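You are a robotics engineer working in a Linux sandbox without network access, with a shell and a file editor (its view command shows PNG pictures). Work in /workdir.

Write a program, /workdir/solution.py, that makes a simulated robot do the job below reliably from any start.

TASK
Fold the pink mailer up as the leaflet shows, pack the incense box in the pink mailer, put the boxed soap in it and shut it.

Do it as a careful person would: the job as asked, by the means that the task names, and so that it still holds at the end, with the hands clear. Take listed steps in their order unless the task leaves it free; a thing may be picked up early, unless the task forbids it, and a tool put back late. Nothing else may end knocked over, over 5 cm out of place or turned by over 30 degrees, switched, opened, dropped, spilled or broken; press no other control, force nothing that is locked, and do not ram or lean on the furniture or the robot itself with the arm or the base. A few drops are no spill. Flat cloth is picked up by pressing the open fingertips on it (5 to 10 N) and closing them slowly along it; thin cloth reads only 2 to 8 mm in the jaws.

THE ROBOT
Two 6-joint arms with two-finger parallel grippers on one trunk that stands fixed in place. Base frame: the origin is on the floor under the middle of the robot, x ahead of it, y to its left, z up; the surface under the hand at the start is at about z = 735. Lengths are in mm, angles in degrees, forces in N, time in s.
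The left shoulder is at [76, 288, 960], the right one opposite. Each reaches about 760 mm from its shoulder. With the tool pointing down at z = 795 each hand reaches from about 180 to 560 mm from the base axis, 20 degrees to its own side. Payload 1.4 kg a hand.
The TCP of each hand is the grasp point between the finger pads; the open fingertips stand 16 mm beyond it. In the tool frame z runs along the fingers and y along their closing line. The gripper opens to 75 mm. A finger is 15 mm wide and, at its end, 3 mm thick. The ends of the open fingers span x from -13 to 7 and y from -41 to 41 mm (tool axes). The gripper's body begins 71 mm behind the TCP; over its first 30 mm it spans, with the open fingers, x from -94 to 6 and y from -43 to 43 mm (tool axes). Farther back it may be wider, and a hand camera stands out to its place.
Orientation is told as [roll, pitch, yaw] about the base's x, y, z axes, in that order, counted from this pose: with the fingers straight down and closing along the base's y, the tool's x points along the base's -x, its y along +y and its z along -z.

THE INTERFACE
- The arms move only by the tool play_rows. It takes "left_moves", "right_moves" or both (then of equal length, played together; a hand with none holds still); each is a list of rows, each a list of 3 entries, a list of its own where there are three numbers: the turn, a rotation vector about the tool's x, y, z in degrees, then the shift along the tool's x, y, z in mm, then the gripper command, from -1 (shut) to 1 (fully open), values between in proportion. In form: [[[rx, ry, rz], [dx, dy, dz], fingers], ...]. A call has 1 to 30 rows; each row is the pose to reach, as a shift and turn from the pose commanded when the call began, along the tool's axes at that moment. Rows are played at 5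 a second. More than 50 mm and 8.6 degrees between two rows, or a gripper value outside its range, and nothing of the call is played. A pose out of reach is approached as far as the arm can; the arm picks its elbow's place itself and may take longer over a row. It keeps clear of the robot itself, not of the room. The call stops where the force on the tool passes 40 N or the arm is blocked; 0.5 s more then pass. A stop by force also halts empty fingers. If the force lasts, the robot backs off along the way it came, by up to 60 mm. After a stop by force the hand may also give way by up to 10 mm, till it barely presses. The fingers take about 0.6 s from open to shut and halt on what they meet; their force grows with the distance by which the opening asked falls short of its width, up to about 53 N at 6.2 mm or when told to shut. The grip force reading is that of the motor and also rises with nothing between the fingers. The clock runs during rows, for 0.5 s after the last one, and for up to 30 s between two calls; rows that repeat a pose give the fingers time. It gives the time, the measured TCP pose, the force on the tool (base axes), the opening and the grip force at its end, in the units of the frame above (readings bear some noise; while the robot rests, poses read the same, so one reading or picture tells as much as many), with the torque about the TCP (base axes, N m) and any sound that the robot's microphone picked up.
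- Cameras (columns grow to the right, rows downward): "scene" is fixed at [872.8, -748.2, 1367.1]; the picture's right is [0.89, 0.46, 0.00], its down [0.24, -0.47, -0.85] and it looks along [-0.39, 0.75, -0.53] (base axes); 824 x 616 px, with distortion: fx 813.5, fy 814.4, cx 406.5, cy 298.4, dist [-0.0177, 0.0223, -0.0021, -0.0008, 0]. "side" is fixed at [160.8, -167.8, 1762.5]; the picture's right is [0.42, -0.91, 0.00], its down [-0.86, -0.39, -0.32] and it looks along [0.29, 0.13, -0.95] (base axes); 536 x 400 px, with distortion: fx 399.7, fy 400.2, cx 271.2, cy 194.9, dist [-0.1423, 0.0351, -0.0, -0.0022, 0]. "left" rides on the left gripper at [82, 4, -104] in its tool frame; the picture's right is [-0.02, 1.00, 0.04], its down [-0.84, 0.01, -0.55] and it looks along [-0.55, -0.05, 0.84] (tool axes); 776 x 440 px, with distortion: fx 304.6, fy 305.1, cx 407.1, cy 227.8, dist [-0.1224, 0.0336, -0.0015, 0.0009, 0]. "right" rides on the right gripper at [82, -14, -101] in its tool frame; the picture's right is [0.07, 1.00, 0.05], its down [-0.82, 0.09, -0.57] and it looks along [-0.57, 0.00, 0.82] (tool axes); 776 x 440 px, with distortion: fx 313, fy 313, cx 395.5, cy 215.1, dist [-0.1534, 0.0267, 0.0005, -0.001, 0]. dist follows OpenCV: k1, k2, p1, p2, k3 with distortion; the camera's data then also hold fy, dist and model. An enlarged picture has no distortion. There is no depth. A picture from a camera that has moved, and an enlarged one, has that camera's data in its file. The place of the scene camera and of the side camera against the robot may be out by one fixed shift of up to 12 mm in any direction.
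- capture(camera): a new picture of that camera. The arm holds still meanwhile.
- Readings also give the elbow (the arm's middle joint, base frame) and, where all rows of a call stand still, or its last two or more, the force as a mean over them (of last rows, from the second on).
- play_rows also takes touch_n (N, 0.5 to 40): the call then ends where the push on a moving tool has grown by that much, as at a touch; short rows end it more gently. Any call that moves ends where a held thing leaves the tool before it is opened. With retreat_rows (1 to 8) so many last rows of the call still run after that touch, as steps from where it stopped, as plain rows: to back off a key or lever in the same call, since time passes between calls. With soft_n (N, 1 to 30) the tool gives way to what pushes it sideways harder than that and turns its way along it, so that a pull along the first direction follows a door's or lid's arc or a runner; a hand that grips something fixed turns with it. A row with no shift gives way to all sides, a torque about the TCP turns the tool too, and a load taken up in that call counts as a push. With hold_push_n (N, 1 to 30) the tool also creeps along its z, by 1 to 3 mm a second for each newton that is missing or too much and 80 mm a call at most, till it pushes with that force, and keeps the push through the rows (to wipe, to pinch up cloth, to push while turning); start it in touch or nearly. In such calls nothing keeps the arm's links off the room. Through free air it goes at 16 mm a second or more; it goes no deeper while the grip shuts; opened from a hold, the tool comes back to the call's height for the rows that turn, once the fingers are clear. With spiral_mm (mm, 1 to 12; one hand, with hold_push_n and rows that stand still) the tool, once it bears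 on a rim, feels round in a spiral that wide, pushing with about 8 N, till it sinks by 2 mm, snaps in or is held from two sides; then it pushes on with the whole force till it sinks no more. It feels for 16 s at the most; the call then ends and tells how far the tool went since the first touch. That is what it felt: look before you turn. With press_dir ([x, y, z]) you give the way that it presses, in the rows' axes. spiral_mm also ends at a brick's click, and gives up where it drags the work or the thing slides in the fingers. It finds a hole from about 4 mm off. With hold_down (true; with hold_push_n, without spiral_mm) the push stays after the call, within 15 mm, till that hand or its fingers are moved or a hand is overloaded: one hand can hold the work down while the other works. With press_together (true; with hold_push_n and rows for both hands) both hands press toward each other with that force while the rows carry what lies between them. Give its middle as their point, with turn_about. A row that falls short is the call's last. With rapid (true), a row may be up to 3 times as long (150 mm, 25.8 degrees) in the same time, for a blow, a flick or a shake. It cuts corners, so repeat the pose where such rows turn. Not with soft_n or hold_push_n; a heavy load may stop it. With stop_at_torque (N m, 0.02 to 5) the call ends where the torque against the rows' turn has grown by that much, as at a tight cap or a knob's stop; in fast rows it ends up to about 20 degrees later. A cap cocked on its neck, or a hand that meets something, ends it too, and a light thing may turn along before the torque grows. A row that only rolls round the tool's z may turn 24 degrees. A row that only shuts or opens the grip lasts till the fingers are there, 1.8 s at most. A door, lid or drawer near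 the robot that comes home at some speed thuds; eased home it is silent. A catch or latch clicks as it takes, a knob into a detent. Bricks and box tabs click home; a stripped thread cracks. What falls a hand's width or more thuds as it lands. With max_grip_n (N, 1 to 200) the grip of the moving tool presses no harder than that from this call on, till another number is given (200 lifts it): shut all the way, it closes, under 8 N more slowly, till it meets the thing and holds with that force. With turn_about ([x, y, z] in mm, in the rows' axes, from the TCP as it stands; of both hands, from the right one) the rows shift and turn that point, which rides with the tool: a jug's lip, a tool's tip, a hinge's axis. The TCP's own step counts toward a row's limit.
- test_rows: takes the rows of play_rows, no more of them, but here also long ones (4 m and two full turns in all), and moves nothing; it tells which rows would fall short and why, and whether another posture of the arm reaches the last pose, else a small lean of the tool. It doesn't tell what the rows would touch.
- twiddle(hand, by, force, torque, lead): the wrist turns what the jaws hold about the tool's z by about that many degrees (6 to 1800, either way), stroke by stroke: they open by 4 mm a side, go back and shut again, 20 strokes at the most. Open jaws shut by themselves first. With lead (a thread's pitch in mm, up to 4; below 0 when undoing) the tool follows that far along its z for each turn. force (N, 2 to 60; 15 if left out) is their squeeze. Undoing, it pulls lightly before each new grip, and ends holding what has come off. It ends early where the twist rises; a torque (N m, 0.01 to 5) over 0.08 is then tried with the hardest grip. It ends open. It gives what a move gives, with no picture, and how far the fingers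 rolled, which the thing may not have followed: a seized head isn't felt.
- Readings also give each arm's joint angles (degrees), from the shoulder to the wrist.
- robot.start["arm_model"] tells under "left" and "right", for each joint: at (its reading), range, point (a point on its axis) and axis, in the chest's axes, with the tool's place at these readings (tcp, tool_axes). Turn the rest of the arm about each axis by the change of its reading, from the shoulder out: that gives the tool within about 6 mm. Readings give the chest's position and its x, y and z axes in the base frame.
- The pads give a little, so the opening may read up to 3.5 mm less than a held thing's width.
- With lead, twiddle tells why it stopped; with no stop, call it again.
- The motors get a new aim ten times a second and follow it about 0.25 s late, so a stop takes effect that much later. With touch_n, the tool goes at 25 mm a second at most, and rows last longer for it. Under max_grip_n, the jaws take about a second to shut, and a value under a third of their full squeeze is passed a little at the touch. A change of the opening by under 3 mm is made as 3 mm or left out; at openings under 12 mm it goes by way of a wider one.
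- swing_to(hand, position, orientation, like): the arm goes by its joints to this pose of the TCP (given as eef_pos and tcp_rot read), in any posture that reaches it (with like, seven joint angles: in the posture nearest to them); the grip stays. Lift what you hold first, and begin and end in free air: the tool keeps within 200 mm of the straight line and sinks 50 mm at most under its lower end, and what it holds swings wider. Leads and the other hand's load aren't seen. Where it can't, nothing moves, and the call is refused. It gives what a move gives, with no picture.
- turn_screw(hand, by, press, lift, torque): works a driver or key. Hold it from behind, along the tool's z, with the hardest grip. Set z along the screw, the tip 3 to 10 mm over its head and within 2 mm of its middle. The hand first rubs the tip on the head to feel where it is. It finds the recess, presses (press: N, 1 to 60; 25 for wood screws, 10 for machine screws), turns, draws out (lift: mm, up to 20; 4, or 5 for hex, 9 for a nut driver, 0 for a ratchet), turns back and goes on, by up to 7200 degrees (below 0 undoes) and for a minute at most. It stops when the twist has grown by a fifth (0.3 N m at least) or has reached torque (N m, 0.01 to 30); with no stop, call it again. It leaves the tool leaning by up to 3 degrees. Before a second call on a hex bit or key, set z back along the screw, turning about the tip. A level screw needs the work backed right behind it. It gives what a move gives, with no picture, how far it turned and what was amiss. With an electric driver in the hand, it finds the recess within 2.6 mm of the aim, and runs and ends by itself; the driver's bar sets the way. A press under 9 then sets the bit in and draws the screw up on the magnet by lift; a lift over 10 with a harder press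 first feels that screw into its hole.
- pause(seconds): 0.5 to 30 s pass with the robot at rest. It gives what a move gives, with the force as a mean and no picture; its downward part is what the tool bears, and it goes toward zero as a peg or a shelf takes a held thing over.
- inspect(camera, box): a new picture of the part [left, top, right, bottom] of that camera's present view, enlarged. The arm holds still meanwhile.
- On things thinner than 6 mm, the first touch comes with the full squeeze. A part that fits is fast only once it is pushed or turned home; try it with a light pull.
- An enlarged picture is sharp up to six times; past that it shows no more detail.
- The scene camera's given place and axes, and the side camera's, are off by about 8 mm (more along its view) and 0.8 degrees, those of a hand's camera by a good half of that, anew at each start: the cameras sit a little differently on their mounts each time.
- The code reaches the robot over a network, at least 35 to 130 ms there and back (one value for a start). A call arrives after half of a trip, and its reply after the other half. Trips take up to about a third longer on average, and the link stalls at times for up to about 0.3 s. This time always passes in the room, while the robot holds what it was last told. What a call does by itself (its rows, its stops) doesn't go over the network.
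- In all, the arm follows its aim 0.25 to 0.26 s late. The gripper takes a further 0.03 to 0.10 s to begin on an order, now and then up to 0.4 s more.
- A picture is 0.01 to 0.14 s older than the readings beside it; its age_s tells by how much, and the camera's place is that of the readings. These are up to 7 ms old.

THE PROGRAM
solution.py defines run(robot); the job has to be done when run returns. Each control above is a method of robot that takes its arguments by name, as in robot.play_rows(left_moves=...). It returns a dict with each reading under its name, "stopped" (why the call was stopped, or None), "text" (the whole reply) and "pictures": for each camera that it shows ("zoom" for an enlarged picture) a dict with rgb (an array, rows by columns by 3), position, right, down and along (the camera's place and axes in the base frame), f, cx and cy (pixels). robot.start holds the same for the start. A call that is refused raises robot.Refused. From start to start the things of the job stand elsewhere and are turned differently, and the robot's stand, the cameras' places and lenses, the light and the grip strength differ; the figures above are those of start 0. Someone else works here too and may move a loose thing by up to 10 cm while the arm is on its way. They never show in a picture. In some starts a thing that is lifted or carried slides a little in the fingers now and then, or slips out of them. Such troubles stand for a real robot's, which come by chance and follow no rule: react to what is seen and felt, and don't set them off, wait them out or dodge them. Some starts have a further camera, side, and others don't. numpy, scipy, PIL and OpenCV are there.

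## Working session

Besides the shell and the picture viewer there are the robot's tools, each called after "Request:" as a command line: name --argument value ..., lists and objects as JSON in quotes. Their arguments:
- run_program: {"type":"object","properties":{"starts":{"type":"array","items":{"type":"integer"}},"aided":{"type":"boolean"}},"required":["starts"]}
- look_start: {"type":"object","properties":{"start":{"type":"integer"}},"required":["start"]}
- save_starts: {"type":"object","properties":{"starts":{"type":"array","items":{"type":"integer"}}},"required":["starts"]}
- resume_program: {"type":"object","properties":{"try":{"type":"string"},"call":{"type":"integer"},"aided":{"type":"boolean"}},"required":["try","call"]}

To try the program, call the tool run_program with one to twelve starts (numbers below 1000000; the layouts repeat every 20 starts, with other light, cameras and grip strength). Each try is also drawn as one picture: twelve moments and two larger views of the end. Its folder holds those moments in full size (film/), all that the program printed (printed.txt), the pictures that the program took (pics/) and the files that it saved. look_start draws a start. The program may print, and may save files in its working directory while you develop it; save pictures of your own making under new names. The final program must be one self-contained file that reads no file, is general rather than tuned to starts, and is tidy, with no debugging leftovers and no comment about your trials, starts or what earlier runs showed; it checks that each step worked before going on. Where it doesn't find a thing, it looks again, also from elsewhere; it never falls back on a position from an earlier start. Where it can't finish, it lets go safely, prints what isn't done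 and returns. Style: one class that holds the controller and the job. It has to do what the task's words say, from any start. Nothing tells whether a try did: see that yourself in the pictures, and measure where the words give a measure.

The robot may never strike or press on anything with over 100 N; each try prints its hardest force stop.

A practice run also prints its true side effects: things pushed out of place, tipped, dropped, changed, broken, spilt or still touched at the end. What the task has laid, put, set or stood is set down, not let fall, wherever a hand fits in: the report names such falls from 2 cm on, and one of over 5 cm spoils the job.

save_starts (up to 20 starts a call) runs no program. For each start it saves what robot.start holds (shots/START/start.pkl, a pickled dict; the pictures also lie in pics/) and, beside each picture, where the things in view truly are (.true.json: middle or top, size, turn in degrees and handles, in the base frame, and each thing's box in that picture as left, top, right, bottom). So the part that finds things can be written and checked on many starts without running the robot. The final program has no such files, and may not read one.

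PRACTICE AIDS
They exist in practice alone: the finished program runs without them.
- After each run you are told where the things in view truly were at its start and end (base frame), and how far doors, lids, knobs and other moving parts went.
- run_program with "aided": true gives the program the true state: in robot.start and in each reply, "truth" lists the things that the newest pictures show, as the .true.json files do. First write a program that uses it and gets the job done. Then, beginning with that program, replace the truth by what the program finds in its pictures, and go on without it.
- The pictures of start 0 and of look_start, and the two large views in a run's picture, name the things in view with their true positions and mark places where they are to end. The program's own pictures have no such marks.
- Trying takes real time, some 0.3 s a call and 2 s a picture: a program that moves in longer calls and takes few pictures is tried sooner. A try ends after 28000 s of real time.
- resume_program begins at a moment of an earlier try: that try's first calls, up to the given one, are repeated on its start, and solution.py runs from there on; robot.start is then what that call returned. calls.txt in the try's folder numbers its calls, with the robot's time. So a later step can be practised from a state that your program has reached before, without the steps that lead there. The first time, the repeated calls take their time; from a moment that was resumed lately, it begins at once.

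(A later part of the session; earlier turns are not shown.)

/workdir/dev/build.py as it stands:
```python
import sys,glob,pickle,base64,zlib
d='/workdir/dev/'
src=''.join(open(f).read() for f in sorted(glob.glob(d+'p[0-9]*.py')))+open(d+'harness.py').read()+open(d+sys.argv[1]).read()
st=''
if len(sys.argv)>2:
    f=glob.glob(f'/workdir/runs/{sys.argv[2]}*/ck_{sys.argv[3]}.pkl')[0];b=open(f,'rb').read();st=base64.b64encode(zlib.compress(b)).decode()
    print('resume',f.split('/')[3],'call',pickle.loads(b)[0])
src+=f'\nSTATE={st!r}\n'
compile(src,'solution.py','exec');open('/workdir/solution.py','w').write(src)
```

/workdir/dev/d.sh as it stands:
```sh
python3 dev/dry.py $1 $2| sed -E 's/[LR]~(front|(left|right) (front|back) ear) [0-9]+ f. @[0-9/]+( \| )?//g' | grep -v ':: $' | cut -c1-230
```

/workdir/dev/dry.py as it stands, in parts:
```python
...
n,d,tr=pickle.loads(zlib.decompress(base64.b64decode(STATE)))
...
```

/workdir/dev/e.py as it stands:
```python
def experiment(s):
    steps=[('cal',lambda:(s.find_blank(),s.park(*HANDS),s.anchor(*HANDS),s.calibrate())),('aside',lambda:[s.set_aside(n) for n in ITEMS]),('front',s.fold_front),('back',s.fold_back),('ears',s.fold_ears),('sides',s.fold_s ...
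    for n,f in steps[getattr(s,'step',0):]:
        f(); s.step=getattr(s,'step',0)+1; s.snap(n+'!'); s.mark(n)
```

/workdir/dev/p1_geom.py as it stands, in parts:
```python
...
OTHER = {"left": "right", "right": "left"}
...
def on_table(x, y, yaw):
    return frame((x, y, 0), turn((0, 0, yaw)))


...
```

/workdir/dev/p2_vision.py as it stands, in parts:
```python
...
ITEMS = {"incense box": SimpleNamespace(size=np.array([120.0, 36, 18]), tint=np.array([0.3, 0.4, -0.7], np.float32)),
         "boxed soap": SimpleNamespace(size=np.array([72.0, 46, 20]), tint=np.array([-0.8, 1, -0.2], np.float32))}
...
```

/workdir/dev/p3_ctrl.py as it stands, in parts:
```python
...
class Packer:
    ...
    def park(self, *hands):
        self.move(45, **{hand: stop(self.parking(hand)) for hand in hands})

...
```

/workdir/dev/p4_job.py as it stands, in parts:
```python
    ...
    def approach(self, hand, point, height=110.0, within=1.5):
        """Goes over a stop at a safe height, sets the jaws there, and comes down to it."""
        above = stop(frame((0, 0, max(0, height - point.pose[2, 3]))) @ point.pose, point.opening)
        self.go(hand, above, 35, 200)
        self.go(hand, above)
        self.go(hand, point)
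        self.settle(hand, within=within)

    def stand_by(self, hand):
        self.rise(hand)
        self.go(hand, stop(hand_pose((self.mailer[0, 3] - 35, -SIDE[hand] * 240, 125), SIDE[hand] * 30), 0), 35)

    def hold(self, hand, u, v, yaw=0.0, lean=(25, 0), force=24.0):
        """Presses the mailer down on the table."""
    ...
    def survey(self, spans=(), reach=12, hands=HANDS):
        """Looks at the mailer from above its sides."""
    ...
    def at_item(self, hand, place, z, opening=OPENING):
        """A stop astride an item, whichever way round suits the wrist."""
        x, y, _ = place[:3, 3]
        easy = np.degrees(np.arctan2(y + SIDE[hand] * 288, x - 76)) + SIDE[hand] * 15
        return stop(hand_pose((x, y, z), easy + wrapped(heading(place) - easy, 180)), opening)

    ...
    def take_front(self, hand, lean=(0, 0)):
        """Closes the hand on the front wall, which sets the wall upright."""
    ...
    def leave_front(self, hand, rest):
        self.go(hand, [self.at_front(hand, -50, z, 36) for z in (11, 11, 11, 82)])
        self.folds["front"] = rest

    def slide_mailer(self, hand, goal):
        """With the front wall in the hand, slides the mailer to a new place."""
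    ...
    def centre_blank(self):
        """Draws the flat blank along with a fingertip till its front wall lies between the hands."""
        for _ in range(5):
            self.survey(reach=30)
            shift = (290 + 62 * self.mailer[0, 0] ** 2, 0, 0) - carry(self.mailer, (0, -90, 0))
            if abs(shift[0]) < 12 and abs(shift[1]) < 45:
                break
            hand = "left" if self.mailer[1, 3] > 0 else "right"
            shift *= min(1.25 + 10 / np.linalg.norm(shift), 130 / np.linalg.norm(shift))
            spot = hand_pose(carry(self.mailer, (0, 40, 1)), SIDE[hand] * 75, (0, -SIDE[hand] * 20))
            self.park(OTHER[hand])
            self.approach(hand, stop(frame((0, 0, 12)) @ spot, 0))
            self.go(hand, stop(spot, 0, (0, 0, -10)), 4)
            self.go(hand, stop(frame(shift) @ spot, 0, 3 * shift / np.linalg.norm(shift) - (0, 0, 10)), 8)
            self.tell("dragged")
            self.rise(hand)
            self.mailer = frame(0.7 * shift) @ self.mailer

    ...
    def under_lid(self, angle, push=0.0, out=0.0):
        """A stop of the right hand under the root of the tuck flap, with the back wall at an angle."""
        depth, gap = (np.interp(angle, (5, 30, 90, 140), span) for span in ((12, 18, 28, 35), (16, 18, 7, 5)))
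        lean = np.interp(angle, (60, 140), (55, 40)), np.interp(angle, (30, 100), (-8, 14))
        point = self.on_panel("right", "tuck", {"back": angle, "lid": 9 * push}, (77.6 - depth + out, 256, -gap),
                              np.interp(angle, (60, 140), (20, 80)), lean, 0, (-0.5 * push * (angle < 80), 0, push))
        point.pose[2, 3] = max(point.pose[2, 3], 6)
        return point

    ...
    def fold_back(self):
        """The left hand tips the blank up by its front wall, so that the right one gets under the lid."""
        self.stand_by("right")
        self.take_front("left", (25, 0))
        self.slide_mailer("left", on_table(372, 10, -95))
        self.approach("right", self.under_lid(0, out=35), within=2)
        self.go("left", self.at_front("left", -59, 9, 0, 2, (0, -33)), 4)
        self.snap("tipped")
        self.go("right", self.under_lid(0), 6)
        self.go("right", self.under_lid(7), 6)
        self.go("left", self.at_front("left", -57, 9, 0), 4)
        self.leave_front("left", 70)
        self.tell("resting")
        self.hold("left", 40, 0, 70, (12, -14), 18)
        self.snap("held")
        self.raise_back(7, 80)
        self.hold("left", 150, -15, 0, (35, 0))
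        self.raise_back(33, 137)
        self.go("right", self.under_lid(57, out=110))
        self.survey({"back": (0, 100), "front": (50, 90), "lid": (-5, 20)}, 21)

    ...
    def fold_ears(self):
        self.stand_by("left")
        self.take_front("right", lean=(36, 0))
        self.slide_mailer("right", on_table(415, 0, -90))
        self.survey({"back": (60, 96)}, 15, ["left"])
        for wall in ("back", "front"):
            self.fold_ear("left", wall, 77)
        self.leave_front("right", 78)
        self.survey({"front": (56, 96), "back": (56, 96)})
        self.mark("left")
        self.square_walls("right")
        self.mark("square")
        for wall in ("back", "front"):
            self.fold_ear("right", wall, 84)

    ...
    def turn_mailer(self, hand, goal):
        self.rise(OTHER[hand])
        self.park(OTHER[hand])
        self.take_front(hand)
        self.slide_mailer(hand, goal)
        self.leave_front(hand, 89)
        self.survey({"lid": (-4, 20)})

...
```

```bash
cd /workdir; python3 - <<'E'
p='dev/p4_job.py';s=open(p).read()
s=s.replace("on_table(372, 10, -95)","on_table(374, 0, -109)")
s=s.replace("(60, 140), (55, 40))","(60, 140), (55, 32))")
s=s.replace('self.hold("left", 40, 0, 70, (12, -14), 18)','self.hold("left", 40, 0, 70, (20, -18), 18)')
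s=s.replace("""        self.stand_by("left")
        self.take_front("right", lean=(36, 0))
        self.slide_mailer("right", on_table(415, 0, -90))
""","""        self.turn_mailer("left", on_table(415, 0, -90))
        self.stand_by("left")
        self.take_front("right", lean=(36, 0))
""")
s=s.replace("""        self.park(OTHER[hand])
        self.take_front(hand)
        self.slide_mailer(hand, goal)
        self.leave_front(hand, 89)
""","""        self.park(OTHER[hand])
        rest = self.folds["front"]
        self.take_front(hand, (25, 0))
        self.slide_mailer(hand, goal)
        self.leave_front(hand, rest)
""")
open(p,'w').write(s)
E
cat > dev/ed.py <<'E'
def experiment(s):
    s.mailer=on_table(365,0,-90);s.folds.update(front=76);s.survey()
    s.places={'incense box':on_table(390,425,-60),'boxed soap':on_table(390,-425,60)}
    s.pick=lambda n:(lambda h:(s.approach(h,s.at_item(h,s.places[n],7,ITEMS[n].size[1])),h)[1])('left' if n[0]=='i' else 'right')
    s.see_item=lambda *a:None
    for f in (s.fold_back,s.fold_ears,s.fold_sides,s.pack_incense,s.pack_soap,s.fold_wings,s.shut_lid):
        print('==',f.__name__);f();s.folds['lid']=4
E
python3 dev/build.py ed.py 025 over;  sh dev/d.sh 22 6 | grep -v ":: R~tuck . f+ @./.$" | sed 's/<experiment:[0-9]*//' | cut -c1-150 | head -120
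```

```text
resume 025_start14 call 96
== fold_back
== fold_ears
square_walls:1115<fold_ears:1094 :: R~right wing 1 f+ @1/2
square_walls:1116<fold_ears:1094 :: R~right wing 1 f+ @0/2
square_walls:1122<fold_ears:1094 :: R~right wing 3 f- @0/2
leave_front:969<square_walls:1127 :: arms 19 wrist/f- @3/4
sweep:1060<fold_ear:1078 :: R~right wing 2 body @6/7
== fold_sides
straighten_lid:1136<fold_sides:1198 :: R~right wing 2 f- @1/2 | R~tuck 2 f- @1/2
straighten_lid:1137<fold_sides:1198 :: R~tuck 5 f- @0/1
straighten_lid:1140<fold_sides:1198 :: R~tuck 2 f- @1/2 | L~tuck 0 wrist @1/2 | R~right wing 2 f- @1/2
lock_side:1176<fold_sides:1202 :: R~right inner 1 f- @0/1 | R~right top 1 f- @0/1 | 
fold_sides:1206 :: R~right outer 0 f- @4/5 | 
leave_side:1194<fold_sides:1207 :: R~right outer 0 f- @0/4 | 
rise:794<stand_by:805 :: R~right outer 0 f- @0/2 | 
stand_by:806<leave_side:1195 :: R~right outer 0 f- @0/1 | 
rise:794<survey:834 :: R~right outer 0 f- @0/2 | 
survey:836<fold_sides:1208 :: R~right outer 0 f- @0/2 | 
rise:794<stand_by:805 :: R~right outer 0 f- @0/2 | 
stand_by:806<fold_sides:1210 :: R~right outer 0 f- @0/1 | 
approach:799<lift_side:1158 :: R~right outer 0 f- @0/1 | 
approach:800<lift_side:1158 :: R~right outer 0 f- @0/1 | 
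approach:801<lift_side:1158 :: R~right outer 0 f- @0/1 | 
lift_side:1159<fold_sides:1211 :: R~right outer 0 f+ @0/1
lift_side:1161<fold_sides:1211 :: R~right outer 0 f+ @0/1
lift_side:1162<fold_sides:1211 :: R~right outer 1 f- @0/1 | R~right inner 1 f+ @0/1 | 
lift_side:1165<fold_sides:1211 :: R~right outer 1 f- @0/1 | 
lift_side:1165<fold_sides:1211 :: R~right outer 1 f- @0/1 | 
lift_side:1165<fold_sides:1211 :: R~right outer 1 f- @0/1 | 
lift_side:1165<fold_sides:1211 :: R~right outer 1 f- @0/1 | 
lock_side:1173<fold_sides:1213 :: R~right outer 1 f- @0/1 | 
lock_side:1173<fold_sides:1213 :: R~right outer 1 f- @0/1 | 
lock_side:1176<fold_sides:1213 :: L~left inner 1 f+ @0/1 | L~left top 1 f+ @0/1 | R~right outer 1 f- @0/1 | 
lock_side:1176<fold_sides:1213 :: R~right outer 1 f- @0/1 | 
lock_side:1176<fold_sides:1213 :: R~right outer 1 f- @0/1 | 
lock_side:1176<fold_sides:1213 :: R~right outer 1 f- @0/1 | 
lock_side:1178<fold_sides:1213 :: R~right outer 1 f- @0/1 | 
lock_side:1182<fold_sides:1213 :: R~right outer 1 f- @0/12 | 
lock_side:1185<fold_sides:1213 :: R~right outer 1 f- @0/6 | 
lock_side:1185<fold_sides:1213 :: R~right outer 1 f- @0/6 | 
lock_side:1185<fold_sides:1213 :: R~right outer 1 f- @0/6 | 
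lock_side:1190<fold_sides:1213 :: R~right outer 1 f- @0/2 | 
leave_side:1194<fold_sides:1216 :: R~right outer 1 f- @0/4 | 
rise:794<stand_by:805 :: R~right outer 1 f- @0/2 | 
stand_by:806<leave_side:1195 :: R~right outer 1 f- @0/1 | 
== pack_incense
slide_mailer:979<turn_mailer:1227 :: L~left top 1 f- @1/8 | L~left outer 1 f- @2/8 | L~left inner 1 f- @4/8 | 
== pack_soap
slide_mailer:979<turn_mailer:1227 :: R~right top 0 f+ @0/8 | R~tuck 0 wrist @1/8 | R~right wing 0 cam @2/8 | R~lid 1 body @2/8 | R~right inner 4 f+ @5
== fold_wings
sweep:1060<fold_wing:1285 :: L~left wing 4 f+ @1/7
sweep:1060<fold_wing:1285 :: R~right wing 4 f- @1/7
== shut_lid
fold_tuck:1309<shut_lid:1357 :: ik right -11 [  9.  42.  41.  85.  38. -92.] @0/4
fold_tuck:1311<shut_lid:1357 :: ik right -4 [ 15.  49.  39.  85.  39. -90.] @0/6 | L~back 2 f- @0/6 | R~tuck 1 f- @1/6
fold_tuck:1313<shut_lid:1357 :: L~back 2 f- @0/3 | R~tuck 1 f- @0/3
fold_tuck:1316<shut_lid:1357 :: L~back 2 f- @0/4
fold_tuck:1317<shut_lid:1357 :: L~back 5 f+ @0/4
tuck_in:1340<shut_lid:1360 :: L~left wing 1 f- @1/3 | L~tuck 1 f- @1/3 | L~lid 1 f- @1/3
tuck_in:1342<shut_lid:1360 :: L~lid 1 f- @0/3 | L~back 1 f+ @0/3
tuck_in:1345<shut_lid:1360 :: L~lid 1 f- @0/1
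tuck_in:1345<shut_lid:1360 :: L~lid 1 f- @0/1
tuck_in:1350<shut_lid:1360 :: L~lid 1 f- @0/1
tuck_in:1350<shut_lid:1360 :: L~lid 1 f- @0/1
tuck_in:1350<shut_lid:1360 :: L~lid 1 f- @0/1
shut_lid:1361 :: L~lid 1 f- @0/1 | L~back 1 f+ @0/1 | 
shut_lid:1362 :: L~lid 0 body @1/2 | L~back 1 f+ @1/2 | L~tuck 1 f- @1/2
shut_lid:1365 :: L~lid 1 f- @0/3 | L~back 1 f+ @0/3
rise:794<shut_lid:1367 :: L~lid 2 f- @0/2 | L~back 1 f+ @0/2
dry: rows 2178 calls 347
```

```bash
cd /workdir; python3 dev/build.py e.py; nproc
```

```text
2
```

Request:
run_program --starts '[1,8,13,18,5,14]' --aided true

```text
start 1: the program ran to its end; ended at 308 s after 225 calls; force stops 0; side effects: mailer front is still touched; picture: runs/063_start1/film.png
truly, at the start (base frame, mm): pink mailer middle [478.0, -154.0, 730.0], turned 17.0 degrees; incense box middle [417.0, 238.0, 738.0], turned -85.0 degrees; pink mailer inside top [477.0, -150.0, 732.0], turned 17.0 degrees; boxed soap middle [437.0, -365.0, 739.0], turned -70.0 degrees; pink mailer left lid wing middle [325.0, -12.0, 730.0], turned to 0.0 degrees (shut 90.0, open 0.0); pink mailer tuck flap middle [402.0, 100.0, 730.0], turned to -0.0 degrees (shut 90.0, open 0.0); pink mailer lid middle [426.0, 18.0, 730.0], turned to -0.0 degrees (shut 90.0, open 0.0); pink mailer left back ear middle [341.0, -102.0, 730.0], turned to 0.0 degrees (shut 90.0, open 0.0); pink mailer left inner wall middle [292.0, -210.0, 730.0], turned to 0.0 degrees (shut 90.0, open 0.0); pink mailer left wall top middle [325.0, -200.0, 730.0], turned to 0.0 degrees (shut 90.0, open 0.0); pink mailer left outer wall middle [359.0, -190.0, 730.0], turned to -0.0 degrees (shut 90.0, open 0.0); pink mailer left front ear middle [393.0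, -273.0, 730.0], turned to -0.0 degrees (shut 90.0, open 0.0); pink mailer back wall middle [452.0, -67.0, 730.0], turned to -0.0 degrees (shut 90.0, open 0.0); pink mailer right lid wing middle [527.0, 49.0, 730.0], turned to 0.0 degrees (shut 90.0, open 0.0); pink mailer front wall middle [504.0, -240.0, 730.0], turned to 0.0 degrees (shut 90.0, open 0.0); pink mailer right back ear middle [564.0, -35.0, 730.0], turned to 0.0 degrees (shut 90.0, open 0.0)
truly, at the end (base frame, mm): pink mailer middle [349.0, 120.0, 730.0], turned 8.0 degrees; incense box middle [396.0, 426.0, 738.0], turned -59.0 degrees; pink mailer inside top [348.0, 124.0, 732.0], turned 8.0 degrees; boxed soap middle [390.0, -427.0, 739.0], turned 0.0 degrees; pink mailer front wall middle [360.0, 40.0, 753.0], turned to 46.2 degrees (shut 90.0, open 0.0); pink mailer left front ear middle [245.0, 25.0, 752.0], turned to 0.0 degrees (shut 90.0, open 0.0); pink mailer left outer wall middle [225.0, 103.0, 731.0], turned to 0.0 degrees (shut 90.0, open 0.0); pink mailer right front ear middle [475.0, 57.0, 752.0], turned to 0.0 degrees (shut 90.0, open 0.0); pink mailer left wall top middle [190.0, 98.0, 730.0], turned to -0.0 degrees (shut 90.0, open 0.0); pink mailer right outer wall middle [473.0, 137.0, 731.0], turned to 0.0 degrees (shut 90.0, open 0.0); pink mailer back wall middle [336.0, 210.0, 730.0], turned to -0.0 degrees (shut 90.0, open 0.0); pink mailer left inner wall middle [157.0, 94.0, 730.0], turned to -0.0 degrees (shut 90.0, open 0.0); pink mailer left back ear middle [222.0, 193.0, 731.0], turned to 0.0 degrees (shut 90.0, open 0.0); pink mailer right wall top middle [507.0, 142.0, 731.0], turned to -0.0 degrees (shut 90.0, open 0.0); pink mailer right back ear middle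 [452.0, 224.0, 731.0], turned to 0.0 degrees (shut 90.0, open 0.0); pink mailer right inner wall middle [541.0, 147.0, 731.0], turned to 0.0 degrees (shut 90.0, open 0.0)
truly, parts that move: pink mailer left lid wing turns from 90 (shut) to 0 (open) degrees: 0 at the start, 0 to 0 on the way, 0 at the end; pink mailer tuck flap turns from 90 (shut) to 0 (open) degrees: -0 at the start, -0 to -0 on the way, 0 at the end; pink mailer lid turns from 90 (shut) to 0 (open) degrees: -0 at the start, -0 to -0 on the way, 0 at the end; pink mailer left back ear turns from 90 (shut) to 0 (open) degrees: 0 at the start, 0 to 0 on the way, 0 at the end; pink mailer left inner wall turns from 90 (shut) to 0 (open) degrees: 0 at the start, 0 to 0 on the way, -0 at the end; pink mailer left wall top turns from 90 (shut) to 0 (open) degrees: 0 at the start, 0 to 0 on the way, -0 at the end; pink mailer left outer wall turns from 90 (shut) to 0 (open) degrees: -0 at the start, -0 to 0.1 on the way, 0 at the end; pink mailer left front ear turns from 90 (shut) to 0 (open) degrees: -0 at the start, -0 to -0 on the way, 0 at the end

start 8: the program ran to its end; ended at 467 s after 326 calls; force stops 0; side effects: mailer front is still touched; picture: runs/063_start8/film.png
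truly, at the start (base frame, mm): pink mailer middle [336.0, 33.0, 741.0], turned -122.0 degrees; incense box middle [346.0, 387.0, 749.0], turned -84.0 degrees; pink mailer inside top [339.0, 31.0, 743.0], turned -122.0 degrees; boxed soap middle [401.0, -228.0, 750.0], turned -91.0 degrees; pink mailer right outer wall middle [271.0, -73.0, 741.0], turned to -0.0 degrees (shut 90.0, open 0.0); pink mailer right wall top middle [252.0, -103.0, 741.0], turned to 0.0 degrees (shut 90.0, open 0.0); pink mailer right front ear middle [199.0, -19.0, 741.0], turned to -0.0 degrees (shut 90.0, open 0.0); pink mailer right inner wall middle [234.0, -132.0, 741.0], turned to 0.0 degrees (shut 90.0, open 0.0); pink mailer left inner wall middle [438.0, 199.0, 741.0], turned to 0.0 degrees (shut 90.0, open 0.0); pink mailer right back ear middle [351.0, -112.0, 741.0], turned to 0.0 degrees (shut 90.0, open 0.0); pink mailer left wall top middle [420.0, 169.0, 741.0], turned to 0.0 degrees (shut 90.0, open 0.0); pink mailer left front ear middle [321.0, 179.0, 741.0], turned to -0.0 degrees (shut 90.0, open 0.0); pink mailer front wall middle [259.0, 80.0, 741.0], turned to 0.0 degrees (shut 90.0, open 0.0); pink mailer left outer wall middle [401.0, 140.0, 741.0], turned to -0.0 degrees (shut 90.0, open 0.0); pink mailer back wall middle [413.0, -14.0, 741.0], turned to -0.0 degrees (shut 90.0, open 0.0); pink mailer right lid wing middle [434.0, -151.0, 741.0], turned to 0.0 degrees (shut 90.0, open 0.0)
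truly, at the end (base frame, mm): pink mailer middle [419.0, 1.0, 742.0], turned -90.0 degrees; incense box middle [396.0, 422.0, 749.0], turned -59.0 degrees; pink mailer inside top [423.0, 1.0, 743.0], turned -90.0 degrees; boxed soap middle [392.0, -427.0, 750.0], turned -120.0 degrees; pink mailer front wall middle [360.0, 1.0, 773.0], turned to 89.7 degrees (shut 90.0, open 0.0); pink mailer right front ear middle [358.0, -115.0, 772.0], turned to -1.2 degrees (shut 90.0, open 0.0); pink mailer right outer wall middle [418.0, -124.0, 742.0], turned to 0.0 degrees (shut 90.0, open 0.0); pink mailer right wall top middle [418.0, -159.0, 742.0], turned to 0.9 degrees (shut 90.0, open 0.0); pink mailer left front ear middle [360.0, 117.0, 772.0], turned to 0.0 degrees (shut 90.0, open 0.0); pink mailer back wall middle [509.0, 0.0, 742.0], turned to 0.0 degrees (shut 90.0, open 0.0); pink mailer right inner wall middle [418.0, -193.0, 743.0], turned to 0.8 degrees (shut 90.0, open 0.0); pink mailer right back ear middle [507.0, -116.0, 742.0], turned to 1.0 degrees (shut 90.0, open 0.0); pink mailer left outer wall middle [420.0, 126.0, 742.0], turned to 0.0 degrees (shut 90.0, open 0.0); pink mailer left wall top middle [420.0, 161.0, 742.0], turned to 0.4 degrees (shut 90.0, open 0.0); pink mailer left inner wall middle [420.0, 195.0, 742.0], turned to 0.0 degrees (shut 90.0, open 0.0); pink mailer left back ear middle [509.0, 116.0, 742.0], turned to 0.1 degrees (shut 90.0, open 0.0)
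truly, parts that move: pink mailer right outer wall turns from 90 (shut) to 0 (open) degrees: -0 at the start, -0 to 4.4 on the way, 0 at the end; pink mailer right wall top turns from 90 (shut) to 0 (open) degrees: 0 at the start, 0 to 3.9 on the way, 0.9 at the end; pink mailer right front ear turns from 90 (shut) to 0 (open) degrees: -0 at the start, -6.1 to -0 on the way, -1.2 at the end; pink mailer right inner wall turns from 90 (shut) to 0 (open) degrees: 0 at the start, 0 to 0.9 on the way, 0.8 at the end; pink mailer left inner wall turns from 90 (shut) to 0 (open) degrees: 0 at the start, 0 to 0 on the way, 0 at the end; pink mailer right back ear turns from 90 (shut) to 0 (open) degrees: 0 at the start, 0 to 4.1 on the way, 1 at the end; pink mailer left wall top turns from 90 (shut) to 0 (open) degrees: 0 at the start, 0 to 0.4 on the way, 0.4 at the end; pink mailer left front ear turns from 90 (shut) to 0 (open) degrees: -0 at the start, -0 to -0 on the way, 0 at the end

start 13: the program ran to its end; ended at 226 s after 176 calls; force stops 0; side effects: mailer front is still touched; picture: runs/063_start13/film.png
truly, at the start (base frame, mm): pink mailer middle [342.0, -26.0, 727.0], turned -52.0 degrees; incense box middle [353.0, 299.0, 734.0], turned -86.0 degrees; pink mailer inside top [345.0, -23.0, 728.0], turned -52.0 degrees; boxed soap middle [364.0, -317.0, 735.0], turned -99.0 degrees; pink mailer left back ear middle [340.0, 121.0, 727.0], turned to 0.0 degrees (shut 90.0, open 0.0); pink mailer left outer wall middle [264.0, 73.0, 727.0], turned to -0.0 degrees (shut 90.0, open 0.0); pink mailer left wall top middle [243.0, 100.0, 727.0], turned to 0.0 degrees (shut 90.0, open 0.0); pink mailer left inner wall middle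 [222.0, 127.0, 727.0], turned to 0.0 degrees (shut 90.0, open 0.0); pink mailer left lid wing middle [418.0, 168.0, 727.0], turned to 0.0 degrees (shut 90.0, open 0.0); pink mailer back wall middle [413.0, 30.0, 727.0], turned to -0.0 degrees (shut 90.0, open 0.0); pink mailer front wall middle [271.0, -82.0, 727.0], turned to 0.0 degrees (shut 90.0, open 0.0); pink mailer right front ear middle [343.0, -172.0, 727.0], turned to -0.0 degrees (shut 90.0, open 0.0); pink mailer left front ear middle [200.0, 10.0, 727.0], turned to -0.0 degrees (shut 90.0, open 0.0); pink mailer right outer wall middle [419.0, -124.0, 727.0], turned to -0.0 degrees (shut 90.0, open 0.0); pink mailer lid middle [483.0, 85.0, 727.0], turned to -0.0 degrees (shut 90.0, open 0.0); pink mailer right wall top middle [440.0, -151.0, 727.0], turned to 0.0 degrees (shut 90.0, open 0.0)
truly, at the end (base frame, mm): pink mailer middle [409.0, 60.0, 727.0], turned -51.0 degrees; incense box middle [394.0, 423.0, 734.0], turned -60.0 degrees; pink mailer inside top [412.0, 63.0, 728.0], turned -51.0 degrees; boxed soap middle [392.0, -429.0, 735.0], turned -120.0 degrees; pink mailer front wall middle [348.0, 11.0, 751.0], turned to 51.0 degrees (shut 90.0, open 0.0); pink mailer left front ear middle [276.0, 102.0, 750.0], turned to 0.0 degrees (shut 90.0, open 0.0); pink mailer left outer wall middle [331.0, 157.0, 727.0], turned to 0.0 degrees (shut 90.0, open 0.0); pink mailer right front ear middle [422.0, -79.0, 750.0], turned to 0.0 degrees (shut 90.0, open 0.0); pink mailer left wall top middle [309.0, 185.0, 727.0], turned to -0.0 degrees (shut 90.0, open 0.0); pink mailer right outer wall middle [488.0, -37.0, 727.0], turned to 0.0 degrees (shut 90.0, open 0.0); pink mailer back wall middle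 [480.0, 117.0, 727.0], turned to -0.0 degrees (shut 90.0, open 0.0); pink mailer left inner wall middle [287.0, 211.0, 727.0], turned to 0.0 degrees (shut 90.0, open 0.0); pink mailer left back ear middle [406.0, 207.0, 727.0], turned to 0.1 degrees (shut 90.0, open 0.0); pink mailer right wall top middle [510.0, -64.0, 727.0], turned to -0.0 degrees (shut 90.0, open 0.0); pink mailer right back ear middle [552.0, 26.0, 727.0], turned to 0.0 degrees (shut 90.0, open 0.0); pink mailer right inner wall middle [531.0, -91.0, 727.0], turned to -0.0 degrees (shut 90.0, open 0.0)
truly, parts that move: pink mailer left back ear turns from 90 (shut) to 0 (open) degrees: 0 at the start, 0 to 0.1 on the way, 0.1 at the end; pink mailer left outer wall turns from 90 (shut) to 0 (open) degrees: -0 at the start, -0 to 0.1 on the way, 0 at the end; pink mailer left wall top turns from 90 (shut) to 0 (open) degrees: 0 at the start, 0 to 0 on the way, -0 at the end; pink mailer left inner wall turns from 90 (shut) to 0 (open) degrees: 0 at the start, 0 to 0 on the way, 0 at the end; pink mailer left lid wing turns from 90 (shut) to 0 (open) degrees: 0 at the start, 0 to 0 on the way, 0 at the end; pink mailer back wall turns from 90 (shut) to 0 (open) degrees: -0 at the start, -0 to -0 on the way, -0 at the end; pink mailer front wall turns from 90 (shut) to 0 (open) degrees: 0 at the start, 0 to 51 on the way, 51 at the end; pink mailer right front ear turns from 90 (shut) to 0 (open) degrees: -0 at the start, -0 to -0 on the way, 0 at the end

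start 18: the program ran to its end; ended at 292 s after 226 calls; force stops 1, the hardest at 40 N; side effects: mailer front is still touched; picture: runs/063_start18/film.png
truly, at the start (base frame, mm): pink mailer middle [413.0, 149.0, 738.0], turned -179.0 degrees; incense box middle [391.0, 364.0, 745.0], turned -91.0 degrees; pink mailer inside top [413.0, 145.0, 739.0], turned -179.0 degrees; boxed soap middle [388.0, -256.0, 746.0], turned -45.0 degrees; pink mailer right lid wing middle [310.0, -33.0, 738.0], turned to 0.0 degrees (shut 90.0, open 0.0); pink mailer right back ear middle [298.0, 58.0, 738.0], turned to 0.0 degrees (shut 90.0, open 0.0); pink mailer lid middle [416.0, -31.0, 738.0], turned to -0.0 degrees (shut 90.0, open 0.0); pink mailer tuck flap middle [417.0, -116.0, 738.0], turned to -0.0 degrees (shut 90.0, open 0.0); pink mailer back wall middle [414.0, 58.0, 738.0], turned to -0.0 degrees (shut 90.0, open 0.0); pink mailer right wall top middle [253.0, 146.0, 738.0], turned to 0.0 degrees (shut 90.0, open 0.0); pink mailer right outer wall middle [288.0, 147.0, 738.0], turned to -0.0 degrees (shut 90.0, open 0.0); pink mailer right inner wall middle [219.0, 146.0, 738.0], turned to 0.0 degrees (shut 90.0, open 0.0); pink mailer right front ear middle [296.0, 236.0, 738.0], turned to -0.0 degrees (shut 90.0, open 0.0); pink mailer front wall middle [412.0, 239.0, 738.0], turned to 0.0 degrees (shut 90.0, open 0.0); pink mailer left lid wing middle [521.0, -30.0, 738.0], turned to 0.0 degrees (shut 90.0, open 0.0); pink mailer left back ear middle [530.0, 61.0, 738.0], turned to 0.0 degrees (shut 90.0, open 0.0)
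truly, at the end (base frame, mm): pink mailer middle [383.0, -87.0, 765.0], turned -174.0 degrees; incense box middle [395.0, 424.0, 745.0], turned -60.0 degrees; pink mailer inside top [384.0, -91.0, 765.0], turned -174.0 degrees; boxed soap middle [392.0, -429.0, 746.0], turned 0.0 degrees; pink mailer front wall middle [377.0, -30.0, 811.0], turned to 75.0 degrees (shut 90.0, open 0.0); pink mailer right front ear middle [262.0, -42.0, 810.0], turned to 0.0 degrees (shut 90.0, open 0.0); pink mailer right outer wall middle [259.0, -100.0, 765.0], turned to -0.1 degrees (shut 90.0, open 0.0); pink mailer right wall top middle [225.0, -104.0, 765.0], turned to -0.0 degrees (shut 90.0, open 0.0); pink mailer left front ear middle [493.0, -17.0, 810.0], turned to 0.0 degrees (shut 90.0, open 0.0); pink mailer back wall middle [393.0, -175.0, 746.0], turned to 7.0 degrees (shut 90.0, open 0.0); pink mailer left outer wall middle [508.0, -73.0, 765.0], turned to 0.0 degrees (shut 90.0, open 0.0); pink mailer right back ear middle [278.0, -186.0, 746.0], turned to 0.0 degrees (shut 90.0, open 0.0); pink mailer right inner wall middle [190.0, -108.0, 765.0], turned to 0.0 degrees (shut 90.0, open 0.0); pink mailer left wall top middle [542.0, -69.0, 765.0], turned to -0.0 degrees (shut 90.0, open 0.0); pink mailer left back ear middle [508.0, -160.0, 746.0], turned to 0.1 degrees (shut 90.0, open 0.0); pink mailer left inner wall middle [576.0, -65.0, 765.0], turned to 0.0 degrees (shut 90.0, open 0.0)
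truly, parts that move: pink mailer right lid wing turns from 90 (shut) to 0 (open) degrees: 0 at the start, 0 to 0 on the way, 0 at the end; pink mailer right back ear turns from 90 (shut) to 0 (open) degrees: 0 at the start, 0 to 0 on the way, 0 at the end; pink mailer lid turns from 90 (shut) to 0 (open) degrees: -0 at the start, -0 to -0 on the way, -0 at the end; pink mailer tuck flap turns from 90 (shut) to 0 (open) degrees: -0 at the start, -0 to -0 on the way, 0 at the end; pink mailer back wall turns from 90 (shut) to 0 (open) degrees: -0 at the start, -0.1 to 7 on the way, 7 at the end; pink mailer right wall top turns from 90 (shut) to 0 (open) degrees: 0 at the start, 0 to 0 on the way, -0 at the end; pink mailer right outer wall turns from 90 (shut) to 0 (open) degrees: -0 at the start, -0.1 to 0.1 on the way, -0.1 at the end; pink mailer right inner wall turns from 90 (shut) to 0 (open) degrees: 0 at the start, 0 to 0 on the way, 0 at the end

start 5: the program ran to its end; ended at 533 s after 359 calls; force stops 0; side effects: mailer front is still touched; picture: runs/063_start5/film.png
truly, at the start (base frame, mm): pink mailer middle [347.0, -70.0, 733.0], turned -97.0 degrees; incense box middle [369.0, 258.0, 741.0], turned -89.0 degrees; pink mailer inside top [351.0, -71.0, 735.0], turned -97.0 degrees; boxed soap middle [347.0, -376.0, 742.0], turned -104.0 degrees; pink mailer left front ear middle [272.0, 56.0, 733.0], turned to -0.0 degrees (shut 90.0, open 0.0); pink mailer front wall middle [257.0, -60.0, 733.0], turned to 0.0 degrees (shut 90.0, open 0.0); pink mailer left outer wall middle [361.0, 54.0, 733.0], turned to -0.0 degrees (shut 90.0, open 0.0); pink mailer left wall top middle [365.0, 89.0, 733.0], turned to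 0.0 degrees (shut 90.0, open 0.0); pink mailer left inner wall middle [369.0, 123.0, 733.0], turned to 0.0 degrees (shut 90.0, open 0.0); pink mailer right front ear middle [245.0, -175.0, 733.0], turned to -0.0 degrees (shut 90.0, open 0.0); pink mailer right outer wall middle [332.0, -194.0, 733.0], turned to -0.0 degrees (shut 90.0, open 0.0); pink mailer right wall top middle [328.0, -229.0, 733.0], turned to 0.0 degrees (shut 90.0, open 0.0); pink mailer right inner wall middle [324.0, -263.0, 733.0], turned to 0.0 degrees (shut 90.0, open 0.0); pink mailer left back ear middle [449.0, 35.0, 733.0], turned to 0.0 degrees (shut 90.0, open 0.0); pink mailer right back ear middle [422.0, -196.0, 733.0], turned to 0.0 degrees (shut 90.0, open 0.0); pink mailer back wall middle [437.0, -81.0, 733.0], turned to -0.0 degrees (shut 90.0, open 0.0)
truly, at the end (base frame, mm): pink mailer middle [419.0, 3.0, 734.0], turned -90.0 degrees; incense box middle [393.0, 430.0, 741.0], turned -59.0 degrees; pink mailer inside top [423.0, 3.0, 735.0], turned -90.0 degrees; boxed soap middle [390.0, -425.0, 742.0], turned -120.0 degrees; pink mailer front wall middle [360.0, 4.0, 765.0], turned to 89.3 degrees (shut 90.0, open 0.0); pink mailer right front ear middle [359.0, -113.0, 764.0], turned to -1.3 degrees (shut 90.0, open 0.0); pink mailer right outer wall middle [419.0, -122.0, 734.0], turned to 0.1 degrees (shut 90.0, open 0.0); pink mailer right wall top middle [419.0, -156.0, 734.0], turned to 0.9 degrees (shut 90.0, open 0.0); pink mailer left front ear middle [360.0, 120.0, 764.0], turned to 0.0 degrees (shut 90.0, open 0.0); pink mailer back wall middle [510.0, 3.0, 734.0], turned to 0.2 degrees (shut 90.0, open 0.0); pink mailer right inner wall middle [418.0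, -191.0, 735.0], turned to 0.3 degrees (shut 90.0, open 0.0); pink mailer right back ear middle [508.0, -113.0, 734.0], turned to 1.1 degrees (shut 90.0, open 0.0); pink mailer left outer wall middle [420.0, 128.0, 734.0], turned to 0.0 degrees (shut 90.0, open 0.0); pink mailer left wall top middle [420.0, 163.0, 734.0], turned to 0.4 degrees (shut 90.0, open 0.0); pink mailer left inner wall middle [420.0, 198.0, 734.0], turned to 0.0 degrees (shut 90.0, open 0.0); pink mailer left back ear middle [509.0, 119.0, 734.0], turned to 0.0 degrees (shut 90.0, open 0.0)
truly, parts that move: pink mailer left front ear turns from 90 (shut) to 0 (open) degrees: -0 at the start, -0 to -0 on the way, 0 at the end; pink mailer front wall turns from 90 (shut) to 0 (open) degrees: 0 at the start, 0 to 130.8 on the way, 89.3 at the end; pink mailer left outer wall turns from 90 (shut) to 0 (open) degrees: -0 at the start, -0 to 0.3 on the way, 0 at the end; pink mailer left wall top turns from 90 (shut) to 0 (open) degrees: 0 at the start, 0 to 0.4 on the way, 0.4 at the end; pink mailer left inner wall turns from 90 (shut) to 0 (open) degrees: 0 at the start, 0 to 0 on the way, 0 at the end; pink mailer right front ear turns from 90 (shut) to 0 (open) degrees: -0 at the start, -3.9 to -0 on the way, -1.3 at the end; pink mailer right outer wall turns from 90 (shut) to 0 (open) degrees: -0 at the start, -0 to 3.3 on the way, 0.1 at the end; pink mailer right wall top turns from 90 (shut) to 0 (open) degrees: 0 at the start, 0 to 2.1 on the way, 0.9 at the end

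start 14: the program ran to its end; ended at 482 s after 338 calls; force stops 0; side effects: mailer front is still touched; picture: runs/063_start14/film.png
truly, at the start (base frame, mm): pink mailer middle [419.0, -46.0, 745.0], turned -113.0 degrees; incense box middle [421.0, 310.0, 753.0], turned -90.0 degrees; pink mailer inside top [422.0, -47.0, 747.0], turned -113.0 degrees; boxed soap middle [439.0, -341.0, 754.0], turned -99.0 degrees; pink mailer left front ear middle [383.0, 96.0, 745.0], turned to -0.0 degrees (shut 90.0, open 0.0); pink mailer front wall middle [336.0, -10.0, 745.0], turned to 0.0 degrees (shut 90.0, open 0.0); pink mailer left outer wall middle [468.0, 69.0, 745.0], turned to -0.0 degrees (shut 90.0, open 0.0); pink mailer left wall top middle [482.0, 101.0, 745.0], turned to 0.0 degrees (shut 90.0, open 0.0); pink mailer left inner wall middle [496.0, 133.0, 745.0], turned to 0.0 degrees (shut 90.0, open 0.0); pink mailer right front ear middle [291.0, -117.0, 745.0], turned to -0.0 degrees (shut 90.0, open 0.0); pink mailer left back ear middle [547.0, 26.0, 745.0], turned to 0.0 degrees (shut 90.0, open 0.0); pink mailer back wall middle [502.0, -82.0, 745.0], turned to -0.0 degrees (shut 90.0, open 0.0); pink mailer right outer wall middle [369.0, -160.0, 745.0], turned to -0.0 degrees (shut 90.0, open 0.0); pressing board middle [466.0, 69.0, 638.0], turned -89.0 degrees; pink mailer right wall top middle [355.0, -192.0, 745.0], turned to 0.0 degrees (shut 90.0, open 0.0); pink mailer right back ear middle [454.0, -188.0, 745.0], turned to 0.0 degrees (shut 90.0, open 0.0)
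truly, at the end (base frame, mm): pink mailer middle [424.0, 1.0, 745.0], turned -90.0 degrees; incense box middle [393.0, 429.0, 753.0], turned -60.0 degrees; pink mailer inside top [428.0, 1.0, 747.0], turned -90.0 degrees; boxed soap middle [392.0, -425.0, 754.0], turned -120.0 degrees; pink mailer front wall middle [365.0, 1.0, 776.0], turned to 89.5 degrees (shut 90.0, open 0.0); pink mailer right front ear middle [364.0, -115.0, 775.0], turned to -1.2 degrees (shut 90.0, open 0.0); pink mailer right outer wall middle [424.0, -124.0, 745.0], turned to 0.0 degrees (shut 90.0, open 0.0); pink mailer right wall top middle [424.0, -159.0, 745.0], turned to 0.8 degrees (shut 90.0, open 0.0); pink mailer back wall middle [515.0, 0.0, 745.0], turned to 0.0 degrees (shut 90.0, open 0.0); pink mailer left front ear middle [365.0, 117.0, 775.0], turned to -1.2 degrees (shut 90.0, open 0.0); pink mailer right inner wall middle [424.0, -194.0, 746.0], turned to 0.4 degrees (shut 90.0, open 0.0); pink mailer right back ear middle [513.0, -116.0, 746.0], turned to 1.1 degrees (shut 90.0, open 0.0); pink mailer left outer wall middle [425.0, 126.0, 745.0], turned to 0.0 degrees (shut 90.0, open 0.0); pink mailer left wall top middle [425.0, 160.0, 745.0], turned to 0.4 degrees (shut 90.0, open 0.0); pink mailer left inner wall middle [425.0, 195.0, 746.0], turned to 0.2 degrees (shut 90.0, open 0.0); pink mailer left back ear middle [514.0, 116.0, 745.0], turned to 0.7 degrees (shut 90.0, open 0.0)
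truly, parts that move: pink mailer left front ear turns from 90 (shut) to 0 (open) degrees: -0 at the start, -5.4 to -0 on the way, -1.2 at the end; pink mailer front wall turns from 90 (shut) to 0 (open) degrees: 0 at the start, 0 to 137.3 on the way, 89.5 at the end; pink mailer left outer wall turns from 90 (shut) to 0 (open) degrees: -0 at the start, -0 to 0.3 on the way, 0 at the end; pink mailer left wall top turns from 90 (shut) to 0 (open) degrees: 0 at the start, 0 to 0.4 on the way, 0.4 at the end; pink mailer left inner wall turns from 90 (shut) to 0 (open) degrees: 0 at the start, 0 to 0.2 on the way, 0.2 at the end; pink mailer right front ear turns from 90 (shut) to 0 (open) degrees: -0 at the start, -5.4 to -0 on the way, -1.2 at the end; pink mailer left back ear turns from 90 (shut) to 0 (open) degrees: 0 at the start, 0 to 0.9 on the way, 0.7 at the end; pink mailer back wall turns from 90 (shut) to 0 (open) degrees: -0 at the start, -0 to 2.6 on the way, 0 at the end
```

```bash
cd /workdir; for n in 1 13 18; do echo "#### $n"; sed -n '/mark aside/,$p' runs/063_start$n/log.txt | cut -c1-150; done
```

```text
#### 1
== mark aside call 82 t 102.4
look8 x 474(+0) y -150(+0) yaw 17(-0)
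dragged [442, -89, 731] y15 t0 | R -28.8,149.2,5.2 e 7.4,-15.7,4.2 F 2,-5,11 w0.0 g44
look9 x 438(+0) y -84(+0) yaw 15(-0)
dragged [408, -27, 731] y12 t0 | R -34.0,141.8,4.5 e 7.3,-21.5,3.5 F 1,-5,13 w0.0 g44
look10 x 403(+0) y -21(-0) yaw 12(+0)
dragged [371, 35, 731] y10 t0 | R -39.0,134.8,4.5 e 8.4,-26.3,3.5 F 2,-6,9 w0.0 g44
look11 x 366(+0) y 42(-1) yaw 10(-0)
dragged [354, 83, 730] y7 t0 | L -35.3,103.5,4.1 e -3.0,-9.4,3.1 F -0,-4,12 w0.0 g45
look12 x 351(+0) y 88(-1) yaw 7(+0)
look13 x 350(-0) y 87(-2) yaw 7(+0) front -2(-2)
squeezed [354, 83, 731] y7 t0 | L 24.7,-89.4,-1.1 e -0.3,-3.5,0.6 F 0,-2,23 w64.2 g14
half [354, 83, 730] y7 t0 F:24 | L 22.1,-82.2,10.6 e -2.9,-1.1,-1.4 F -1,-6,21 w63.2 g9
forked [354, 85, 731] y7 t0 F:7 | L 22.6,-77.0,9.0 e -2.4,3.3,-5.1 F 2,-5,20 w49.5 g0
look14 x 349(-0) y 96(-1) yaw 7(+0) front 7(+0)
squeezed [353, 92, 730] y7 t0 | L 26.1,-87.1,-0.7 e 1.1,-1.2,1.1 F 0,-3,23 w68.2 g12
half [353, 93, 730] y7 t0 F:29 | L 23.4,-80.8,10.5 e -1.6,2.2,-2.2 F -0,-5,21 w62.4 g8
forked [353, 97, 730] y8 t0 F:45 | L 25.7,-75.6,21.3 e 0.7,1.1,-2.1 F 1,-4,13 w58.9 g5
look15 x 348(+0) y 100(-2) yaw 7(+0) front 22(+1)
closing [352, 99, 731] y8 t0 F:22 | L -30.7,-85.8,2.6 e -0.7,0.6,-1.4 F -1,1,15 w62.1 g6
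closing [352, 100, 731] y8 t0 F:26 | L -29.9,-86.2,3.9 e 0.1,-6.2,-0.1 F 0,-1,16 w55.0 g15
closing F:28 | L -29.6,-86.0,4.6 e 0.4,-9.5,0.6 F -2,-0,16 w53.0 g16
closing
closing
closing
closing F:29 | L -29.7,-86.2,5.6 e 0.3,-11.1,1.6 F 1,-2,16 w51.6 g16
closing
closing
closing
closing
closing
closing
closing
closing
closing
closing
closing
closing
closing
pinched [349, 120, 730] y8 t0 F:46 | L -29.3,-67.1,20.9 e 0.7,-7.1,12.9 F -0,-2,8 w28.1 g17
FAILED the front wall could not be pinched
real time 442 calls 225
#### 13
== mark aside call 86 t 100.9
look8 x 339(+1) y -22(-1) yaw -52(+0)
dragged [376, 34, 727] y-52 t0 | R -32.2,122.6,3.6 e 12.7,-32.0,2.6 F 2,-7,12 w0.0 g43
look9 x 376(+1) y 42(-1) yaw -52(+0)
look10 x 376(+1) y 43(-0) yaw -52(+0) front -0(-0)
squeezed [378, 39, 727] y-52 t0 | L 24.9,-87.3,-1.1 e -0.1,-1.4,0.6 F -1,-4,24 w69.8 g12
half [380, 40, 727] y-52 t0 F:5 | L 25.3,-78.4,10.0 e 0.3,5.4,-2.9 F -2,-4,23 w56.0 g0
forked | L 25.3,-77.2,11.7 e 0.3,5.7,-3.5 F -2,-4,20 w55.7 g0
look11 x 377(+1) y 43(-1) yaw -52(+0) front 5(-0)
squeezed [379, 39, 727] y-52 t0 | L 24.4,-87.3,-1.1 e -0.6,-1.4,0.7 F -2,-3,23 w69.8 g13
half F:30 | L 24.7,-82.4,11.7 e -0.3,1.4,-1.2 F 0,-4,22 w67.2 g8
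forked [383, 42, 727] y-52 t0 F:46 | L 25.4,-75.7,21.1 e 0.4,1.7,-2.8 F -4,-4,13 w58.9 g8
look12 x 380(+1) y 46(-1) yaw -52(+0) front 21(-1)
closing F:22 | L -31.1,-87.8,2.3 e -1.1,-1.3,-1.7 F 2,-1,18 w63.0 g2
closing [384, 43, 727] y-52 t0 F:25 | L -31.1,-88.5,2.6 e -1.1,-8.0,-1.4 F -1,-2,18 w56.0 g16
closing F:26
closing
closing
closing
closing
closing
closing
closing
closing
closing
closing
closing
closing
closing
closing
closing
closing
closing
pinched [409, 60, 727] y-51 t0 F:51 | L -26.7,-57.3,26.2 e 3.3,2.7,18.2 F 0,-2,10 w20.5 g17
FAILED the front wall could not be pinched
real time 335 calls 176
#### 18
== mark aside call 86 t 99.7
look8 x 407(+1) y 152(+0) yaw -179(-0)
dragged [399, 72, 738] y-177 t0 | L 26.4,146.0,2.2 e -3.7,-20.5,1.2 F 1,-8,13 w0.0 g34
look9 x 392(+1) y 73(+0) yaw -176(-0)
dragged [384, -4, 738] y-174 t0 | L 30.3,137.1,2.7 e -4.9,-28.0,1.7 F -1,-5,13 w0.0 g35
look10 x 378(+1) y -4(-0) yaw -174(+0)
dragged [391, -91, 738] y-173 t0 | R 33.9,142.2,4.3 e -2.5,-11.5,3.3 F -0,-3,10 w0.0 g38
look11 x 385(+1) y -89(+1) yaw -173(+0)
dragged [382, -90, 738] y-173 t0 | R 17.7,40.6,5.5 e -21.1,4.2,4.5 F -4,1,8 w0.0 g38
look12 x 375(+1) y -87(+0) yaw -173(+0)
dragged [379, -90, 738] y-173 t0 | R 10.4,44.0,5.1 e -15.6,3.2,4.1 F -5,-1,10 w0.0 g39
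look13 x 373(+1) y -87(+0) yaw -173(+0) front 0(+0)
squeezed [379, -91, 738] y-173 t0 | R -24.5,-85.3,1.9 e 0.5,0.6,3.6 F -0,-5,25 w72.5 g14
half F:25 | R -30.3,-78.6,12.5 e -5.3,6.4,-0.9 F -1,-4,22 w70.9 g12
forked F:29 | R -30.0,-77.6,14.5 e -5.0,6.6,-1.3 F -1,-4,23 w70.6 g9
look14 x 373(+1) y -87(+2) yaw -173(+0) front 9(-0)
squeezed F:8 | R -23.2,-85.5,3.0 e 1.8,0.4,4.7 F 1,-3,24 w72.7 g9
half F:34 | R -28.8,-78.0,12.7 e -3.8,7.2,-0.8 F -1,-4,22 w69.5 g9
forked [379, -97, 738] y-173 t0 F:49 | R -31.3,-74.0,21.6 e -6.3,4.4,-3.3 F -0,-4,13 w59.2 g3
look15 x 374(+1) y -92(+2) yaw -173(-0) front 22(-1)
closing [379, -96, 738] y-173 t0 F:25 | R 31.4,-85.6,3.5 e 1.4,1.0,-0.5 F -0,-1,18 w62.3 g7
closing [380, -97, 738] y-173 t0 F:36 | R 30.3,-83.4,4.0 e 0.3,-3.3,0.0 F -1,-2,17 w49.9 g5
closing F:55 | R 30.3,-75.0,3.1 e 0.3,-1.0,-0.9 F 1,-1,17 w35.1 g5
  ! 219 play_rows {'stopped': 'stopped in row 3 (right hand): the held thing left the tool; the commanded pose is now the measured one'}
  ! 221 swing_to {'stopped': 'stopped (right hand): the force on the tool passed its limit at 40 N (the readings are from after the stop); the comm
closing [378, -99, 738] y-173 t0 F:70 | R 32.6,-65.9,4.0 e 2.6,0.7,-0.0 F -0,0,-0 w19.8 g2
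closing [378, -100, 738] y-173 t0 F:83 | R 32.3,-57.0,3.1 e 2.3,1.9,-0.9 F -0,-1,1 w5.2 g2
pinched [383, -87, 765] y-174 t15 F:75 B:7 | R 24.5,-66.7,45.9 e -5.5,-6.7,37.9 F 0,-1,0 w2.5 g21
FAILED the front wall could not be pinched
real time 403 calls 226
```

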